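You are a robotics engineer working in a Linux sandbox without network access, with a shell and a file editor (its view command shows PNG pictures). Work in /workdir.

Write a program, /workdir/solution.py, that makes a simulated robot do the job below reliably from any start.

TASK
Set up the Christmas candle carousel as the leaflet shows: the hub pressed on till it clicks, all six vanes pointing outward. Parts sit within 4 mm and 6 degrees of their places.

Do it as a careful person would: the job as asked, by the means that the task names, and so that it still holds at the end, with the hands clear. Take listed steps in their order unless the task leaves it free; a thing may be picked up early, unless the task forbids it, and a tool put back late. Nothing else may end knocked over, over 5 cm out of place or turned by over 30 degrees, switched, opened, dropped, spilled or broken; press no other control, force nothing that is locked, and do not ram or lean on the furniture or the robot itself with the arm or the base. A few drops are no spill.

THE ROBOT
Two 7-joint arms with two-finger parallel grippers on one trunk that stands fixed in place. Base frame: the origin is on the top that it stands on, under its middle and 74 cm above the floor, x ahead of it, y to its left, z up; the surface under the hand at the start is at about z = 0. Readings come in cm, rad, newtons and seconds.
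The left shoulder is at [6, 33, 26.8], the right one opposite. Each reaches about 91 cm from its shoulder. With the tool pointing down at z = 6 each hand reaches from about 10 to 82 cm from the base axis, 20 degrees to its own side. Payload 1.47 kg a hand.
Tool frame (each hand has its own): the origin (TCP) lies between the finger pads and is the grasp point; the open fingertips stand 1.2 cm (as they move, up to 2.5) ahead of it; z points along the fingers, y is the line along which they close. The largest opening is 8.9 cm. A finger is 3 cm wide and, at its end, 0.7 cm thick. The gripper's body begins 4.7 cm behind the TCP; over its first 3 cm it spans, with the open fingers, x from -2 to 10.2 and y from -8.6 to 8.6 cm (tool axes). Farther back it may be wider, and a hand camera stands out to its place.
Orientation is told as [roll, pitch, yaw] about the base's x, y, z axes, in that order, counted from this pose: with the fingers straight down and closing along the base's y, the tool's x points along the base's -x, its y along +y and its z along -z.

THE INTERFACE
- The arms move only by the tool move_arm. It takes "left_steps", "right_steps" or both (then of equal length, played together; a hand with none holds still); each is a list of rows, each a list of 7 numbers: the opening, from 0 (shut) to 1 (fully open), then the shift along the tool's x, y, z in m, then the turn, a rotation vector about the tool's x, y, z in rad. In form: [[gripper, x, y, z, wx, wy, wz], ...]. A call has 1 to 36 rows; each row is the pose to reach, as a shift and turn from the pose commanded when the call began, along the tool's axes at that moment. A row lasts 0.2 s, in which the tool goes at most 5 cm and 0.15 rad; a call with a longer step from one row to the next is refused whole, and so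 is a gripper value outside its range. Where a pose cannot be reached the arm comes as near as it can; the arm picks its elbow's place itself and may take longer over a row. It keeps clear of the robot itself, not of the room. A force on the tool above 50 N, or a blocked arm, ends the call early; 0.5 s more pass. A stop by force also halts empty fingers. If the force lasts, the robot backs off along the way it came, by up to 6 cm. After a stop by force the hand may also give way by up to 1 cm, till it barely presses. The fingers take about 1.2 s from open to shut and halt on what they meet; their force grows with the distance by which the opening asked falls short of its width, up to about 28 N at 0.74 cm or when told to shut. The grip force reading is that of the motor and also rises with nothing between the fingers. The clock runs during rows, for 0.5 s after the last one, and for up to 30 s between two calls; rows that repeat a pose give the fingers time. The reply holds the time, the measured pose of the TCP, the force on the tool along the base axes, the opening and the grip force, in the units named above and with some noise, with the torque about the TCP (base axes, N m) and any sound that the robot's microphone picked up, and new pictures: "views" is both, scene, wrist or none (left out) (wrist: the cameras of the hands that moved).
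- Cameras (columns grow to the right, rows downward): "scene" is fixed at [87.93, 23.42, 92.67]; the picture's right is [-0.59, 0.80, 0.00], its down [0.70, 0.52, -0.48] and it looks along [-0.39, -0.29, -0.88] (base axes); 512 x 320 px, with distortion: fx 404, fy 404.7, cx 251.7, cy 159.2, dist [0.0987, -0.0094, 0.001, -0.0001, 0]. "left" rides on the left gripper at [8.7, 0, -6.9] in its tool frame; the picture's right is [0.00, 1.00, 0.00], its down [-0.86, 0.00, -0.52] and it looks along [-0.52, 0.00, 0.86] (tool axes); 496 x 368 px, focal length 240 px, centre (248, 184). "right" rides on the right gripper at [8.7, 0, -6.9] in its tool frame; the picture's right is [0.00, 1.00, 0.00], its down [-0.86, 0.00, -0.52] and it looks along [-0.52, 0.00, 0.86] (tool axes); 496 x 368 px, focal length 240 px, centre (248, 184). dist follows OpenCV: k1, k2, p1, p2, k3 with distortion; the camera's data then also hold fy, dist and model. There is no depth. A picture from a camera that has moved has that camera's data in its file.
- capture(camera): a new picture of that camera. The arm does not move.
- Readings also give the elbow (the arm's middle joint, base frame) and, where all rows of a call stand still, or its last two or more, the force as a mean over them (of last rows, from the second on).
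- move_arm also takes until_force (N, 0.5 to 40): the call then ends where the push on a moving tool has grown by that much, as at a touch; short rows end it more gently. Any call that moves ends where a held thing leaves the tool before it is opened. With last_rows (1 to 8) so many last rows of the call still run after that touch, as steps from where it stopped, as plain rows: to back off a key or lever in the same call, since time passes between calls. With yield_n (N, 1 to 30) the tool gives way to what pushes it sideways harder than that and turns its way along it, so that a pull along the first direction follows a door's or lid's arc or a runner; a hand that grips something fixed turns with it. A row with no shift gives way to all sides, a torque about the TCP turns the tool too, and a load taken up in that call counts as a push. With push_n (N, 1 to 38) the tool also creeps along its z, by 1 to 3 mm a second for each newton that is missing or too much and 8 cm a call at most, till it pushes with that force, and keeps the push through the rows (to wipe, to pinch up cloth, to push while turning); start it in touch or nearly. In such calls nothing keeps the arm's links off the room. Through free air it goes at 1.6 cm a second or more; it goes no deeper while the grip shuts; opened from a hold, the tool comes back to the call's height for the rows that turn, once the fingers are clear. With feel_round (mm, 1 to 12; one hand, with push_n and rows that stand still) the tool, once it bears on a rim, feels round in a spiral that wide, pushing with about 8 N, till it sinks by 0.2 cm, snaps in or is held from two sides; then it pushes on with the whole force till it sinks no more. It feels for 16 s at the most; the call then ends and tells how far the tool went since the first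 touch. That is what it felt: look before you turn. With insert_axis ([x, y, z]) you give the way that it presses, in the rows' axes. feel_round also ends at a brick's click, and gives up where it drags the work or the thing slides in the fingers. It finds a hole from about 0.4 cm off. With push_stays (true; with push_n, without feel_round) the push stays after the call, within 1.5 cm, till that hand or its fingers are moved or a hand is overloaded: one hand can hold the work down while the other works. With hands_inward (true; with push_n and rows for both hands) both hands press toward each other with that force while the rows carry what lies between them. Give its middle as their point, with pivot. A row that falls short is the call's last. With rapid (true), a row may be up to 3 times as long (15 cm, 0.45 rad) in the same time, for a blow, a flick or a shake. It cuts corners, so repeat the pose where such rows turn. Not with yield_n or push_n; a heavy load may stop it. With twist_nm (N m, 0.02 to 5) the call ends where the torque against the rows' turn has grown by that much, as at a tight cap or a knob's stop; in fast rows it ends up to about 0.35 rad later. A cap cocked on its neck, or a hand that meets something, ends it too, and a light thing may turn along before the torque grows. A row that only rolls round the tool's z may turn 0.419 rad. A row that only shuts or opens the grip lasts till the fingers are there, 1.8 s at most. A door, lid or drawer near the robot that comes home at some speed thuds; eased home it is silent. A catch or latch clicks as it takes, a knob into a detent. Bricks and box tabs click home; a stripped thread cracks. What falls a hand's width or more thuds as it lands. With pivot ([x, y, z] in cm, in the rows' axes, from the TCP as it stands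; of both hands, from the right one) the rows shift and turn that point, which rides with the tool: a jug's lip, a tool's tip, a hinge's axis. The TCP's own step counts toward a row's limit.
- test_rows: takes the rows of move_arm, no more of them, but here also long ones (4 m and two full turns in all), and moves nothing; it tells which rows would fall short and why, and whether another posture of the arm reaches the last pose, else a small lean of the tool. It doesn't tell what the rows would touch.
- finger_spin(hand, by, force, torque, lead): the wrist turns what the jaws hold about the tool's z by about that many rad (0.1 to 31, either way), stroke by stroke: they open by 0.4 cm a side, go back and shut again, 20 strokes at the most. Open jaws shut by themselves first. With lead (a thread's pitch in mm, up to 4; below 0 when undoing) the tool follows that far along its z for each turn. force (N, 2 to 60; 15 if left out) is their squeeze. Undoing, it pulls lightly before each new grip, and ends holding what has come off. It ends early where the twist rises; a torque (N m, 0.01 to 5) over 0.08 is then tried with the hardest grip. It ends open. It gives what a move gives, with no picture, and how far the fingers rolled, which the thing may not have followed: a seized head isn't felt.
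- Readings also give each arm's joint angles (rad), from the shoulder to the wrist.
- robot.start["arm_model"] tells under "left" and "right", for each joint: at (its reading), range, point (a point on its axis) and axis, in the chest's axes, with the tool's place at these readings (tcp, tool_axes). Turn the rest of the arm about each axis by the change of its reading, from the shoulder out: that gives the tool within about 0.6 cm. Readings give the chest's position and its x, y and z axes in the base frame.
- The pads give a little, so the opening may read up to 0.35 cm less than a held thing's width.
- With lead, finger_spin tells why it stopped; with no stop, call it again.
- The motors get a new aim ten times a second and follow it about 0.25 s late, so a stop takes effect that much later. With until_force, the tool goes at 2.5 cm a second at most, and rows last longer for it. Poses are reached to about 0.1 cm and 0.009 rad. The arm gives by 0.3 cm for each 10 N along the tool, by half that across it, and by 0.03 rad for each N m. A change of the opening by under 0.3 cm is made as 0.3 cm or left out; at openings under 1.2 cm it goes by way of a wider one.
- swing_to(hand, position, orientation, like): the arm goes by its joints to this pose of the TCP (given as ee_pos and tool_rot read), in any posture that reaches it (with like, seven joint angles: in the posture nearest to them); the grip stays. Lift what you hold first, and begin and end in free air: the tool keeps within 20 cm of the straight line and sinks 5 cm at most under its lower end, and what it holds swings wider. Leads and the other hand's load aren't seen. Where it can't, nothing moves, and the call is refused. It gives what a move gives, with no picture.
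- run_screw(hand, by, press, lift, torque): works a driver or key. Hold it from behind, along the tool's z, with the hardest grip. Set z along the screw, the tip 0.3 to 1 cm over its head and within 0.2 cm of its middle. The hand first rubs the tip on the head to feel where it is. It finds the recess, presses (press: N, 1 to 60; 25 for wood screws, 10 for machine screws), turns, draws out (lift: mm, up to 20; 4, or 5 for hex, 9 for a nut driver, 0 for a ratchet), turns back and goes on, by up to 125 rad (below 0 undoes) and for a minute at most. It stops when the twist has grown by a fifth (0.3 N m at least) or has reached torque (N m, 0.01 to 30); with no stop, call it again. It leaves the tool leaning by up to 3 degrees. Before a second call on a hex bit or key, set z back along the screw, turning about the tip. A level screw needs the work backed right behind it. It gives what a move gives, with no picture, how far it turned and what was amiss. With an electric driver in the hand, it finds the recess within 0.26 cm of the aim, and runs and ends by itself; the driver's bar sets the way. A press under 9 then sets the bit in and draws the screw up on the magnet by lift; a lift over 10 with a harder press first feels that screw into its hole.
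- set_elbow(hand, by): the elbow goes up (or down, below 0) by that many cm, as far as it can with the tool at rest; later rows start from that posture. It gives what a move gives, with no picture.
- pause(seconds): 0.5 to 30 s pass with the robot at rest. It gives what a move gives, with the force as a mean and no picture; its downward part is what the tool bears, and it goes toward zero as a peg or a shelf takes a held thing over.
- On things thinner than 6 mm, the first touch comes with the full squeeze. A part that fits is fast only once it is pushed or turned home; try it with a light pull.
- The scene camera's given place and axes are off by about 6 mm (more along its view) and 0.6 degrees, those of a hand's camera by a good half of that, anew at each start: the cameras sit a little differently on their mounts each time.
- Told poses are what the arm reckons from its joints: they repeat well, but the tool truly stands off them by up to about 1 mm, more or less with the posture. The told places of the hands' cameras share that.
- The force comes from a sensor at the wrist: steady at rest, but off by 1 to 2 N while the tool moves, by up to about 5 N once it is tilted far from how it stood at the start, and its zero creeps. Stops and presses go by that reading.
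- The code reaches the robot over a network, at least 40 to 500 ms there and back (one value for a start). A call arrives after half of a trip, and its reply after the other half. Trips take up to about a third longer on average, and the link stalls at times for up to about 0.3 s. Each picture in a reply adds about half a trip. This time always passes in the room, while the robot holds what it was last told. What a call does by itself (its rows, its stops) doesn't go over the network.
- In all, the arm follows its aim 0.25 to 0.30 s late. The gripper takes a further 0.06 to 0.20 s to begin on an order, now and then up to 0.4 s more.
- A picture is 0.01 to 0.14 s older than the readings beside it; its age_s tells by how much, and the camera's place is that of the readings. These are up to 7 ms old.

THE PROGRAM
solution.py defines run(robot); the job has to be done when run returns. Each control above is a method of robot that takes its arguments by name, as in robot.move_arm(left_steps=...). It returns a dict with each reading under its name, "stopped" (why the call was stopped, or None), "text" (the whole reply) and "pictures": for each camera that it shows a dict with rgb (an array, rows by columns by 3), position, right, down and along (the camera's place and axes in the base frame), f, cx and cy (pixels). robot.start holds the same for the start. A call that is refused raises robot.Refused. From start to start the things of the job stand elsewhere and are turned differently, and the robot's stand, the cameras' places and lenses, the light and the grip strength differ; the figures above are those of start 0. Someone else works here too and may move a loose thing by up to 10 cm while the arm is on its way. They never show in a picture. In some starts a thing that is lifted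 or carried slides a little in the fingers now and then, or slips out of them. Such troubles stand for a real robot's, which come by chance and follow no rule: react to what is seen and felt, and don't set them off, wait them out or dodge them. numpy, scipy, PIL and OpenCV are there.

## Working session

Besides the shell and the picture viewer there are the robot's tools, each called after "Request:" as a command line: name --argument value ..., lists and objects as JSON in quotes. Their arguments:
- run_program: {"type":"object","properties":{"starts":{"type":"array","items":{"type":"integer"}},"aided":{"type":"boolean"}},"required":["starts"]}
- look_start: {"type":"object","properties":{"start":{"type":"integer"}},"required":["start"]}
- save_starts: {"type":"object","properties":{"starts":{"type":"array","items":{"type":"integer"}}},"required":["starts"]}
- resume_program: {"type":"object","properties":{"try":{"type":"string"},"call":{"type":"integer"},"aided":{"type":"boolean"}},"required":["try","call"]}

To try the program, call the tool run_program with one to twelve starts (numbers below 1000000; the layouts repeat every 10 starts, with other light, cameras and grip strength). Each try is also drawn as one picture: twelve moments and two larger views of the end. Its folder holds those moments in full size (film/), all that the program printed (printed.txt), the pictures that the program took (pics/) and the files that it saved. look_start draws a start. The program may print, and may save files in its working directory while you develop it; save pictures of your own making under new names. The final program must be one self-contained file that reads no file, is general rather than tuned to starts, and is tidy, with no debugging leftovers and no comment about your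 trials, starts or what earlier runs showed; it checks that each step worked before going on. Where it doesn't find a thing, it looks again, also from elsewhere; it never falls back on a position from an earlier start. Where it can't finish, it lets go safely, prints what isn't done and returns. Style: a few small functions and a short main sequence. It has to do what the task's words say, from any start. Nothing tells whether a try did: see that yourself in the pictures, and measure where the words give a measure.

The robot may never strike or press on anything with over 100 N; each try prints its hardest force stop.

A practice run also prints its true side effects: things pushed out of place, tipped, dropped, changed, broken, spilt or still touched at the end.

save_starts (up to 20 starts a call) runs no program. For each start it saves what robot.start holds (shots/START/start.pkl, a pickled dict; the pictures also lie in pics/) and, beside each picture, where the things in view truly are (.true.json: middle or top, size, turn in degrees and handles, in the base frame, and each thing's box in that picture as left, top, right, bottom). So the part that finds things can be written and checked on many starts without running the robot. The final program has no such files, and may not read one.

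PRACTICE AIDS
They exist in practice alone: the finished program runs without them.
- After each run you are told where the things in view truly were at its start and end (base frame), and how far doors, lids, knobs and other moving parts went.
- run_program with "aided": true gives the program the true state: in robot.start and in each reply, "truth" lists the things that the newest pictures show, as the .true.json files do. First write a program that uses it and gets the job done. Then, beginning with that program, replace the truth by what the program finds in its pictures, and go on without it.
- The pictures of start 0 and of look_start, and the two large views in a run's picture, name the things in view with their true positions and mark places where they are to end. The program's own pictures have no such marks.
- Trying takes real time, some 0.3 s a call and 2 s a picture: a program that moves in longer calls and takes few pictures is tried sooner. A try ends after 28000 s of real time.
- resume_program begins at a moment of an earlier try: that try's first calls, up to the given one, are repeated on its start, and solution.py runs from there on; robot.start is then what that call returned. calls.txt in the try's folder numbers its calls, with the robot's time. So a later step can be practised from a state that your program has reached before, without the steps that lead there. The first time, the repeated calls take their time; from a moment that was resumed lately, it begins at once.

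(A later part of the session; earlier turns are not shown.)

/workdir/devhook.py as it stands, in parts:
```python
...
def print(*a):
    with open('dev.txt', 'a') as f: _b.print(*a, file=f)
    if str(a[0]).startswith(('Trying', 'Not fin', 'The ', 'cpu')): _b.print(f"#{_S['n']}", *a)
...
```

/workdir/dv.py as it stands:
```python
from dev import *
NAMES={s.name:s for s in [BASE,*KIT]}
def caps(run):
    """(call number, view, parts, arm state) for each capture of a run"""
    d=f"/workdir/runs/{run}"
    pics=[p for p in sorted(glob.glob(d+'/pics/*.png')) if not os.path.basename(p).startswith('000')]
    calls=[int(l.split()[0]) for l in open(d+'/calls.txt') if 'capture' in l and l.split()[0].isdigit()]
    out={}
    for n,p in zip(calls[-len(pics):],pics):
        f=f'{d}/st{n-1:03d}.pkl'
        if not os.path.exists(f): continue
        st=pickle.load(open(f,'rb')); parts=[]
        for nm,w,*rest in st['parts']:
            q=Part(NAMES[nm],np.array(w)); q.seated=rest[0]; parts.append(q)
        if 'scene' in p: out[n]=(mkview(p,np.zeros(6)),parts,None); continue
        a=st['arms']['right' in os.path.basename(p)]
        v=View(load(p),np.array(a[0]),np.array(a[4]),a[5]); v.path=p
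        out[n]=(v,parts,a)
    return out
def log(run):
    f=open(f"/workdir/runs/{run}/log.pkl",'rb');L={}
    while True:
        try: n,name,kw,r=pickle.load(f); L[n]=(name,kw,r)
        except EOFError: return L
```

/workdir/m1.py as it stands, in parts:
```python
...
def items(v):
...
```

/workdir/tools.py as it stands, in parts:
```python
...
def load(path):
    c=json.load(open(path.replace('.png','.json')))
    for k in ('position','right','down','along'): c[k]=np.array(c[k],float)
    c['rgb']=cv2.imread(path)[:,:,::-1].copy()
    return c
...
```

```bash
cd /workdir && cat > t_joint.py <<'EOF'
from dv import *
np.set_printoptions(precision=2,suppress=True,linewidth=200)
st=pickle.load(open('shots/0/start.pkl','rb'))
for s in ('left','right'):
    for k,v in st['arm_model'][s].items(): print(s,k,np.array(v).round(3).tolist())
L=log('016_start27')
for n in list(range(234,262)):
    name,kw,r=L[n]
    if name=='move_arm': print(n,list(kw)[0][:5],r['left_ee_pos'],np.degrees(r['left_tool_rot']).round(),'J',np.array(r['left_joint angles']),'el',r['left_elbow'])
EOF
python3 t_joint.py; grep -l "left the tool" runs/*/dev.txt runs/*/printed.txt 2>/dev/null | cut -d/ -f2 | sort -u | while read r; do f=runs/$r/dev.txt; [ -f $f ] || f=runs/$r/printed.txt; echo "== $r"; grep -E "^PICK|left the tool" $f | grep -B1 -E "#.*left the tool" | grep -v "^--" | cut -c1-130; done; ls runs | grep -cE "^01[1-6]"
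```

```text
left at [0.814, -0.227, -0.132, 2.078, -0.031, 1.288, -2.449]
left range [[-3.054, 3.054], [-2.025, 2.059], [-3.054, 3.054], [-0.052, 3.159], [-3.054, 3.054], [-1.658, 3.107], [-3.054, 3.054]]
left point [[6.0, 33.0, 0.0], [6.0, 33.0, 0.0], [1.47, 37.79, 28.55], [5.46, 34.58, 29.72], [32.58, 12.37, 27.63], [32.58, 12.37, 27.63], [38.43, 7.52, 17.93]]
left axis [[0.0, 0.0, -1.0], [0.727, 0.687, 0.0], [0.155, -0.164, -0.974], [0.632, 0.774, -0.03], [-0.739, 0.614, 0.278], [0.639, 0.769, -0.0], [-0.0, 0.0, 1.0]]
== 014_start20
PICK #123 beam left [60.8  15.52  1.  ] yaw90.1 tilt[0. 0.]
   #131 t334 l {} [59.45, 13.46, 12.86] F[-0.4, 0.0, 0.7] g0.0 el[21.29, 25.2, 51.1] j7 -1.29 stopped in row 4 (left hand): the he
== 015_start20
PICK #209 hub left [52.81 22.48  1.  ] yaw149.9 tilt[0. 0.]
   #217 t532 l {} [52.1, 18.6, 12.67] F[-0.5, 0.3, 0.5] g4.97 el[15.11, 28.11, 54.72] j7 -0.421 stopped in row 5 (left hand): the 
== 016_start36
PICK #28 turntable left [39.3  21.79  1.3 ] yaw-179.9 tilt[0. 0.]
   #35 t108 l {} [40.17, 17.96, 30.11] F[-0.2, 0.0, -0.3] g0.0 el[1.81, 36.7, 55.99] j7 0.412 stopped in row 6 (left hand): the he
52Traceback (most recent call last):
  File "/workdir/t_joint.py", line 5, in <module>
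    for k,v in st['arm_model'][s].items(): print(s,k,np.array(v).round(3).tolist())
                                                     ~~~~~~~~~~~~~~~~~^^^
numpy._core._exceptions._UFuncOutputCastingError: Cannot cast ufunc 'multiply' output from dtype('float64') to dtype('bool') with casting rule 'same_kind'
```

```bash
cd /workdir && ls runs/016_start36/pics | grep png | sed -n 14,26p; grep -n "" runs/016_start36/calls.txt | sed -n 33,38p | cut -c1-300; cat slips.py | head -30
```

```text
032_right.png
035_right.png
039_left.png
053_left.png
057_left.png
061_left.png
063_left.png
072_left.png
078_left.png
083_right.png
092_right.png
098_right.png
103_left.png
33:33 103.9 s move_arm
34:34 106.3 s move_arm
35:35 107.9 s move_arm
36:36 109.1 s move_arm
37:37 110.9 s move_arm
38:38 113.2 s move_arm
from dv import *
import re
for d in sorted(glob.glob(f'runs/{sys.argv[1]}*'),key=lambda s:int(s.split('start')[1])):
    run=os.path.basename(d); L=log(run); out=[]; last=None; bias=np.zeros(3); seen=set(); npk=0
    for n in sorted(L):
        nm,kw,r=L[n]
        if r.get('stopped') and 'as much as was asked' not in r['stopped']: out.append(f"#{n} STOP {r['stopped'][:70]}")
        if r.get('heard') and 'snap' not in str(r['heard']): out.append(f"#{n} HEARD {r['heard']}")
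        f=f'{d}/st{n-1:03d}.pkl'
        if nm!='capture' or kw['camera']=='scene' or not os.path.exists(f) or not r.get('truth'): continue
        st=pickle.load(open(f,'rb')); a=st['arms'][kw['camera']=='right']
        if a[2] is None or a[2] in seen: continue
        seen.add(a[2]); S=NAMES[st['parts'][a[2]][0]]; w=np.array(st['parts'][a[2]][1])
        c=apply(w,(5.13 if S is VANE else 0,0,S.height/2)); T=[t for t in r['truth'] if S.name in t['name']]
        if not T: continue
        t=min(T,key=lambda t:np.linalg.norm(c-t['centre'])); e=np.array(a[4])[:3,:3].T@(t['centre']-c); npk+=1
        if np.abs(e).max()>.22 or t['tilt']>1: out.append(f"#{n} {S.name} {e.round(2).tolist()} t{t['tilt']}")
    print(run,npk,'; '.join(out))
```

```bash
cd /workdir && cat > t_joint.py <<'EOF'
from dv import *
np.set_printoptions(precision=2,suppress=True,linewidth=200)
st=pickle.load(open('shots/0/start.pkl','rb'))
for s in ('left','right'):
    for k,v in st['arm_model'][s].items(): print(s,k,v)
L=log('016_start27')
for n in list(range(234,259)):
    name,kw,r=L[n]
    if name=='move_arm': print(n,list(kw)[0][:5],r['left_ee_pos'],np.degrees(r['left_tool_rot']).round(),'J',np.array(r['left_joint angles']),'el',r['left_elbow'])
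EOF
python3 t_joint.py; python3 - <<'EOF'
import cv2,numpy as np
d='/workdir/runs/016_start36/pics/'
a=[cv2.imread(d+f) for f in ('039_left.png','053_left.png','057_left.png','061_left.png')]
im=np.vstack([np.hstack(a[:2]),np.hstack(a[2:])]); cv2.imwrite('/workdir/v/a.png',((im/255.)**(1/1.4)*255).astype(np.uint8))
EOF
```

```text
left at [0.8135, -0.22707, -0.13247, 2.07816, -0.03089, 1.28805, -2.44887]
left range [[-3.05433, 3.05433], [-2.02458, 2.05949], [-3.05433, 3.05433], [-0.05236, 3.15905], [-3.05433, 3.05433], [-1.65806, 3.10669], [-3.05433, 3.05433]]
left point [[6.0, 33.0, 0.0], [6.0, 33.0, 0.0], [1.47, 37.79, 28.55], [5.46, 34.58, 29.72], [32.58, 12.37, 27.63], [32.58, 12.37, 27.63], [38.43, 7.52, 17.93]]
left axis [[0.0, 0.0, -1.0], [0.7267, 0.6869, 0.0], [0.1546, -0.1636, -0.9743], [0.6319, 0.7744, -0.0297], [-0.7389, 0.6136, 0.2784], [0.6389, 0.7693, -0.0001], [-0.0004, 0.0004, 1.0]]
left slides [False, False, False, False, False, False, False]
left tcp [38.43, 7.51, 2.95]
left tool_axes [[-1.0, 0.0004, -0.0004], [0.0004, 1.0, -0.0004], [0.0004, -0.0004, -1.0]]
right at [1.20148, -0.66794, -0.8299, 2.32652, -0.48887, 1.33465, -2.52497]
right range [[-3.05433, 3.05433], [-2.02458, 2.05949], [-3.05433, 3.05433], [-0.05236, 3.15905], [-3.05433, 3.05433], [-1.65806, 3.10669], [-3.05433, 3.05433]]
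right point [[6.0, -33.0, 0.0], [6.0, -33.0, 0.0], [-0.55, -49.92, 23.01], [4.07, -48.73, 25.2], [34.65, -31.53, 23.83], [34.65, -31.53, 23.83], [40.85, -27.13, 14.13]]
right axis [[0.0, 0.0, 1.0], [-0.9326, 0.3609, 0.0], [-0.2235, -0.5776, 0.7851], [-0.4203, 0.7839, 0.457], [0.7933, 0.5619, -0.2342], [-0.5779, 0.8161, 0.0004], [-0.0004, 0.0002, -1.0]]
right slides [False, False, False, False, False, False, False]
right tcp [40.84, -27.13, -0.85]
right tool_axes [[-1.0, 0.0004, 0.0004], [0.0004, 1.0, 0.0002], [-0.0004, 0.0002, -1.0]]
234 left_ [40.0, -19.88, 15.13] [  0. -12.   0.] J [ 1.35  0.56 -0.37  1.57  0.01  0.94 -2.1 ] el [12.2, 14.19, 49.0]
236 left_ [56.0, 26.45, 12.29] [  0.  -0. 150.] J [ 1.01  0.41 -0.95  2.04  0.42  0.91 -0.7 ] el [17.2, 23.12, 52.52]
237 left_ [55.85, 26.58, 9.57] [ -0.   0. 150.] J [ 0.98  0.45 -0.91  2.07  0.47  0.84 -0.72] el [18.07, 22.38, 51.79]
239 left_ [55.91, 26.64, 13.58] [ -0.   0. 150.] J [ 1.05  0.38 -0.99  2.04  0.39  0.93 -0.67] el [16.51, 23.61, 53.0]
240 left_ [51.37, 20.58, 27.97] [   0.   15. -180.] J [ 1.22 -0.32 -0.83  2.18 -0.41  0.97  0.58] el [7.6, 39.9, 55.68]
242 left_ [51.37, 29.61, 27.96] [   0.   15. -180.] J [ 1.11 -0.46 -0.9   2.23 -0.49  0.99  0.46] el [5.3, 43.81, 54.5]
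244 left_ [51.37, 38.55, 27.97] [   0.   15. -180.] J [ 1.05 -0.55 -1.01  2.21 -0.56  1.02  0.3 ] el [3.41, 46.5, 53.19]
246 left_ [58.83, 19.91, 12.49] [  0.   0. 151.] J [ 2.49 -0.63 -2.08  1.85 -0.63  1.04  0.15] el [24.21, 41.09, 48.9]
247 left_ [58.88, 19.88, 9.59] [  0.   0. 151.] J [ 2.53 -0.67 -2.15  1.87 -0.67  0.98  0.18] el [25.19, 41.1, 48.09]
249 left_ [58.89, 19.96, 7.61] [  0.   0. 151.] J [ 2.54 -0.7  -2.17  1.88 -0.7   0.95  0.2 ] el [25.89, 41.32, 47.29]
250 left_ [58.85, 19.96, 3.57] [  0.   0. 151.] J [ 2.58 -0.77 -2.23  1.89 -0.78  0.89  0.24] el [27.5, 41.5, 45.61]
251 left_ [58.86, 19.97, 3.61] [  0.   0. 151.] J [ 2.58 -0.77 -2.23  1.89 -0.78  0.89  0.24] el [27.5, 41.5, 45.61]
252 left_ [58.82, 19.99, 6.6] [  0.   0. 151.] J [ 2.54 -0.72 -2.18  1.88 -0.74  0.94  0.21] el [26.3, 41.6, 46.79]
253 left_ [46.58, -7.4, 25.99] [ 0.  0. 92.] J [ 3.04 -0.69 -1.86  1.48 -0.66  1.46 -0.36] el [26.29, 30.09, 48.38]
255 left_ [46.73, -8.97, 25.32] [ 0. -0. 92.] J [ 3.06 -0.98 -1.59  1.39 -0.98  1.66 -0.21] el [30.8, 29.71, 42.99]
256 left_ [46.73, -8.97, 25.35] [ 0. -0. 92.] J [ 3.06 -0.98 -1.59  1.39 -0.98  1.66 -0.21] el [30.71, 29.69, 43.01]
257 left_ [46.73, -8.97, 25.35] [ 0. -0. 92.] J [ 3.06 -0.98 -1.59  1.39 -0.98  1.66 -0.21] el [30.71, 29.69, 43.01]
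258 left_ [46.73, -8.97, 25.35] [ 0. -0. 92.] J [ 3.06 -0.98 -1.59  1.39 -0.98  1.66 -0.21] el [30.71, 29.69, 43.01]
```

View /workdir/v/a.png

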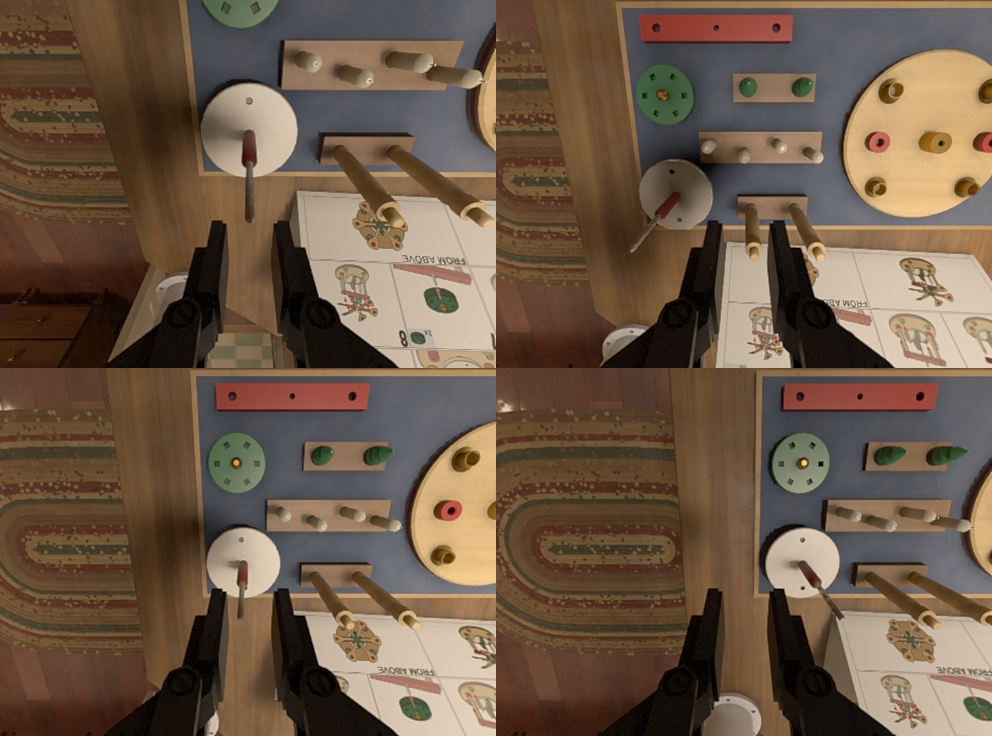

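```bash
cd /workdir && cat > t_joint2.py <<'EOF'
from dv import *
np.set_printoptions(precision=2,suppress=True,linewidth=200)
for d in sorted(glob.glob('runs/01[456]*')):
    run=os.path.basename(d)
    try: L=log(run)
    except Exception: continue
    o=[]
    for s in ('left','right'):
        N=[n for n in L if s+'_joint angles' in L[n][2]]
        J=np.array([L[n][2][s+'_joint angles'] for n in N])
        o.append(f"{s[0]} J1[{J[:,0].min():.1f},{J[:,0].max():.1f}] J2min{J[:,1].min():.1f} J3[{J[:,2].min():.1f},{J[:,2].max():.1f}]#{N[np.abs(J[:,2]).argmax()]} first{J[0,:3]} last{J[-1,:3]}")
    print(run,*o, 'OOR' if any('out of reach' in r['text'] for _,_,r in L.values()) else '')
EOF
python3 t_joint2.py
```

```text
014_start15 l J1[-0.0,1.2] J2min-0.4 J3[-0.7,0.4]#15 first[ 0.47 -0.11  0.04] last[ 0.21 -0.32 -0.41] r J1[-0.2,1.0] J2min-0.5 J3[-0.9,0.4]#26 first[ 0.72 -0.48 -0.67] last[-0.25 -0.29 -0.  ] 
014_start16 l J1[0.0,1.2] J2min-0.4 J3[-0.7,0.4]#15 first[ 0.5  -0.05  0.05] last[ 0.23 -0.32 -0.42] r J1[-0.4,0.6] J2min-0.5 J3[-0.5,0.6]#78 first[ 0.43 -0.47 -0.41] last[-0.36 -0.29  0.09] 
014_start17 l J1[0.1,1.3] J2min-0.4 J3[-0.8,0.2]#15 first[ 0.78 -0.31 -0.14] last[ 0.33 -0.34 -0.5 ] r J1[-0.3,0.9] J2min-0.5 J3[-0.8,0.4]#26 first[ 0.66 -0.49 -0.64] last[-0.25 -0.29 -0.  ] 
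014_start18 l J1[0.2,1.3] J2min-0.5 J3[-0.8,0.2]#15 first[ 0.86 -0.29 -0.19] last[ 0.45 -0.35 -0.6 ] r J1[-0.3,1.0] J2min-0.5 J3[-0.9,0.5]#26 first[ 0.69 -0.48 -0.66] last[-0.27 -0.29  0.  ] 
014_start19 l J1[0.1,1.2] J2min-0.4 J3[-0.7,0.2]#15 first[ 0.7  -0.21 -0.02] last[ 0.28 -0.35 -0.46] r J1[-0.3,1.2] J2min-0.5 J3[-0.9,0.4]#26 first[ 0.66 -0.5  -0.63] last[-0.33 -0.29  0.06] 
014_start20 l J1[0.3,1.2] J2min-0.4 J3[-0.7,0.1]#15 first[ 0.61 -0.17  0.08] last[ 0.49 -0.38 -0.63] r J1[0.1,1.4] J2min-0.5 J3[-1.5,0.1]#26 first[ 0.92 -0.53 -0.82] last[ 0.09 -0.31 -0.3 ] OOR
014_start21 l J1[0.1,1.1] J2min-0.4 J3[-0.7,0.3]#15 first[ 0.69 -0.22 -0.03] last[ 0.29 -0.33 -0.47] r J1[-0.3,1.3] J2min-0.5 J3[-1.0,0.4]#26 first[ 0.7  -0.47 -0.67] last[-0.34 -0.3   0.07] 
014_start22 l J1[-0.1,1.1] J2min-0.4 J3[-0.6,0.4]#15 first[ 0.38 -0.06  0.07] last[ 0.07 -0.31 -0.28] r J1[-0.2,1.0] J2min-0.5 J3[-1.0,0.4]#26 first[ 0.7  -0.47 -0.66] last[-0.23 -0.29 -0.02] 
014_start23 l J1[0.2,1.3] J2min-0.5 J3[-0.8,0.2]#15 first[ 0.84 -0.27 -0.17] last[ 0.37 -0.33 -0.54] r J1[-0.3,1.0] J2min-0.5 J3[-0.8,0.5]#26 first[ 0.65 -0.5  -0.63] last[-0.26 -0.29  0.01] 
014_start24 l J1[0.1,1.2] J2min-0.4 J3[-0.7,0.3]#15 first[ 0.67 -0.29 -0.04] last[ 0.26 -0.33 -0.44] r J1[-0.3,0.9] J2min-0.5 J3[-0.8,0.5]#26 first[ 0.65 -0.5  -0.63] last[-0.25 -0.29 -0.  ] 
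014_start25 l J1[0.1,1.0] J2min-0.3 J3[-0.4,0.5]#1 first[0.1  0.17 0.47] last[ 0.21 -0.32 -0.4 ] r J1[0.2,0.6] J2min-0.5 J3[-0.5,-0.1]#26 first[ 0.39 -0.46 -0.38] last[ 0.21  0.01 -0.52] 
014_start26 l J1[0.0,1.2] J2min-0.4 J3[-0.7,0.3]#15 first[ 0.49 -0.03  0.06] last[ 0.2  -0.32 -0.39] r J1[-0.1,1.0] J2min-0.5 J3[-1.0,0.4]#26 first[ 0.65 -0.5  -0.64] last[-0.13 -0.3  -0.11] 
015_start20 l J1[0.2,1.2] J2min-0.4 J3[-0.6,0.1]#15 first[ 0.61 -0.17  0.08] last[ 0.48 -0.37 -0.62] r J1[-0.2,1.4] J2min-0.6 J3[-1.5,0.2]#26 first[ 0.92 -0.53 -0.82] last[-0.16 -0.29 -0.09] 
015_start25 l J1[-0.2,1.0] J2min-0.4 J3[-0.4,0.7]#68 first[0.1  0.17 0.47] last[ 0.02 -0.29 -0.24] r J1[-0.3,0.6] J2min-0.5 J3[-0.5,0.6]#84 first[ 0.39 -0.46 -0.38] last[-0.34 -0.29  0.07] 
015_start26 l J1[0.0,1.2] J2min-0.4 J3[-0.7,0.3]#15 first[ 0.49 -0.03  0.06] last[ 0.42 -0.34 -0.58] r J1[-0.2,1.0] J2min-0.5 J3[-1.0,0.4]#26 first[ 0.64 -0.5  -0.63] last[-0.24 -0.29 -0.01] OOR
015_start27 l J1[0.3,1.5] J2min-0.7 J3[-0.9,0.3]#7 first[ 1.04 -0.36 -0.38] last[ 0.6  -0.41 -0.71] r J1[-0.1,1.2] J2min-0.5 J3[-0.8,0.1]#26 first[ 0.64 -0.5  -0.64] last[-0.11 -0.3  -0.13] 
015_start28 l J1[0.1,1.4] J2min-0.7 J3[-0.8,0.5]#15 first[ 0.7  -0.19 -0.23] last[ 0.35 -0.35 -0.51] r J1[-0.2,0.9] J2min-0.5 J3[-0.8,0.3]#26 first[ 0.62 -0.45 -0.65] last[-0.18 -0.29 -0.07] 
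015_start29 l J1[0.2,1.2] J2min-0.4 J3[-0.8,0.2]#15 first[ 0.69 -0.21 -0.24] last[ 0.58 -0.4  -0.7 ] r J1[-0.1,1.2] J2min-0.5 J3[-1.0,0.3]#26 first[ 0.65 -0.46 -0.68] last[ 0.03 -0.3  -0.25] 
015_start30 l J1[-0.0,1.2] J2min-0.4 J3[-0.6,0.3]#15 first[ 0.47 -0.11  0.03] last[ 0.22 -0.32 -0.41] r J1[-0.2,1.3] J2min-0.5 J3[-1.5,0.3]#26 first[ 0.9  -0.52 -0.85] last[-0.21 -0.29 -0.04] 
015_start31 l J1[0.1,1.2] J2min-0.4 J3[-0.7,0.2]#15 first[ 0.56 -0.09 -0.05] last[ 0.32 -0.34 -0.5 ] r J1[-0.3,1.3] J2min-0.5 J3[-1.0,0.4]#26 first[ 0.72 -0.47 -0.68] last[-0.32 -0.3   0.06] 
015_start32 l J1[0.2,1.3] J2min-0.5 J3[-0.8,0.2]#15 first[ 0.7  -0.18 -0.22] last[ 0.44 -0.36 -0.59] r J1[-0.3,1.0] J2min-0.5 J3[-0.9,0.5]#26 first[ 0.69 -0.48 -0.65] last[-0.27 -0.29  0.01] 
015_start33 l J1[-0.0,1.2] J2min-0.4 J3[-0.7,0.4]#15 first[0.5  0.01 0.08] last[ 0.2  -0.31 -0.4 ] r J1[-0.3,1.0] J2min-0.5 J3[-0.8,0.4]#26 first[ 0.65 -0.5  -0.63] last[-0.26 -0.29 -0.  ] 
015_start34 l J1[0.2,1.4] J2min-0.5 J3[-0.8,0.2]#15 first[ 0.87 -0.31 -0.22] last[ 0.35 -0.34 -0.52] r J1[-0.3,0.6] J2min-0.5 J3[-0.5,0.6]#92 first[ 0.43 -0.47 -0.41] last[-0.35 -0.29  0.08] 
015_start4 l J1[0.2,1.4] J2min-0.5 J3[-0.8,0.2]#15 first[ 0.84 -0.27 -0.18] last[ 0.52 -0.37 -0.65] r J1[-0.3,1.0] J2min-0.5 J3[-0.9,0.5]#26 first[ 0.68 -0.48 -0.64] last[-0.26 -0.29  0.01] 
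016_start1 l J1[-0.2,0.9] J2min-0.3 J3[-0.4,0.6]#68 first[0.11 0.11 0.42] last[ 0.05 -0.3  -0.27] r J1[-0.3,1.2] J2min-0.5 J3[-0.9,0.4]#26 first[ 0.67 -0.48 -0.65] last[-0.34 -0.3   0.07] 
016_start2 l J1[0.2,1.4] J2min-0.4 J3[-0.8,0.2]#15 first[ 0.83 -0.26 -0.16] last[ 0.63 -0.41 -0.73] r J1[-0.2,1.0] J2min-0.5 J3[-0.8,0.4]#26 first[ 0.66 -0.49 -0.65] last[-0.24 -0.29 -0.01] 
016_start20 l J1[0.3,1.2] J2min-0.4 J3[-0.7,0.1]#20 first[ 0.61 -0.17  0.08] last[ 0.48 -0.38 -0.62] r J1[-0.2,1.4] J2min-0.5 J3[-1.5,0.2]#26 first[ 0.92 -0.53 -0.82] last[-0.17 -0.3  -0.07] 
016_start27 l J1[0.4,3.1] J2min-1.2 J3[-2.2,0.2]#250 first[ 1.04 -0.36 -0.38] last[ 1.39 -1.06 -1.02] r J1[-0.0,0.9] J2min-0.5 J3[-1.0,0.3]#26 first[ 0.64 -0.5  -0.63] last[ 0.02 -0.3  -0.24] OOR
016_start28 l J1[0.1,1.3] J2min-0.7 J3[-0.8,0.4]#15 first[ 0.7  -0.19 -0.23] last[ 0.63 -0.42 -0.74] r J1[-0.3,0.9] J2min-0.5 J3[-0.8,0.5]#26 first[ 0.62 -0.45 -0.65] last[-0.26 -0.29 -0.01] 
016_start3 l J1[-0.2,1.2] J2min-0.4 J3[-0.6,0.4]#15 first[ 0.39 -0.03  0.08] last[-0.24 -0.29 -0.01] r J1[-0.3,0.6] J2min-0.5 J3[-0.5,0.6]#85 first[ 0.43 -0.47 -0.41] last[-0.33 -0.29  0.07] 
016_start35 l J1[0.2,1.4] J2min-0.5 J3[-0.8,0.2]#15 first[ 0.84 -0.26 -0.17] last[ 0.43 -0.35 -0.59] r J1[-0.3,1.0] J2min-0.5 J3[-0.9,0.4]#26 first[ 0.72 -0.47 -0.67] last[-0.26 -0.29  0.01] 
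016_start36 l J1[-0.1,1.1] J2min-0.6 J3[-0.6,0.5]#15 first[0.34 0.04 0.17] last[ 0.06 -0.31 -0.27] r J1[-0.3,1.0] J2min-0.4 J3[-0.8,0.5]#26 first[ 0.7  -0.41 -0.73] last[-0.27 -0.3   0.01] 
016_start37 l J1[0.2,1.4] J2min-0.5 J3[-0.8,0.2]#15 first[ 0.84 -0.27 -0.17] last[ 0.42 -0.36 -0.57] r J1[-0.2,1.4] J2min-0.5 J3[-1.6,0.4]#26 first[ 0.89 -0.54 -0.83] last[-0.22 -0.29 -0.03] 
016_start5 l J1[0.2,1.3] J2min-0.4 J3[-0.8,0.2]#15 first[ 0.7  -0.2  -0.23] last[ 0.5  -0.38 -0.64] r J1[-0.3,1.0] J2min-0.5 J3[-0.9,0.5]#26 first[ 0.71 -0.48 -0.66] last[-0.26 -0.3   0.01] 
016_start6 l J1[0.1,1.3] J2min-0.4 J3[-0.7,0.3]#15 first[ 0.7  -0.21 -0.02] last[ 0.4  -0.35 -0.56] r J1[-0.2,1.0] J2min-0.5 J3[-0.9,0.5]#26 first[ 0.69 -0.48 -0.66] last[-0.12 -0.29 -0.12] OOR
016_start9 l J1[0.3,1.3] J2min-0.5 J3[-0.9,-0.0]#7 first[ 1.05 -0.33 -0.36] last[ 0.3  -0.34 -0.47] r J1[-0.2,1.2] J2min-0.5 J3[-0.9,0.3]#26 first[ 0.65 -0.5  -0.64] last[-0.17 -0.3  -0.08] 
```

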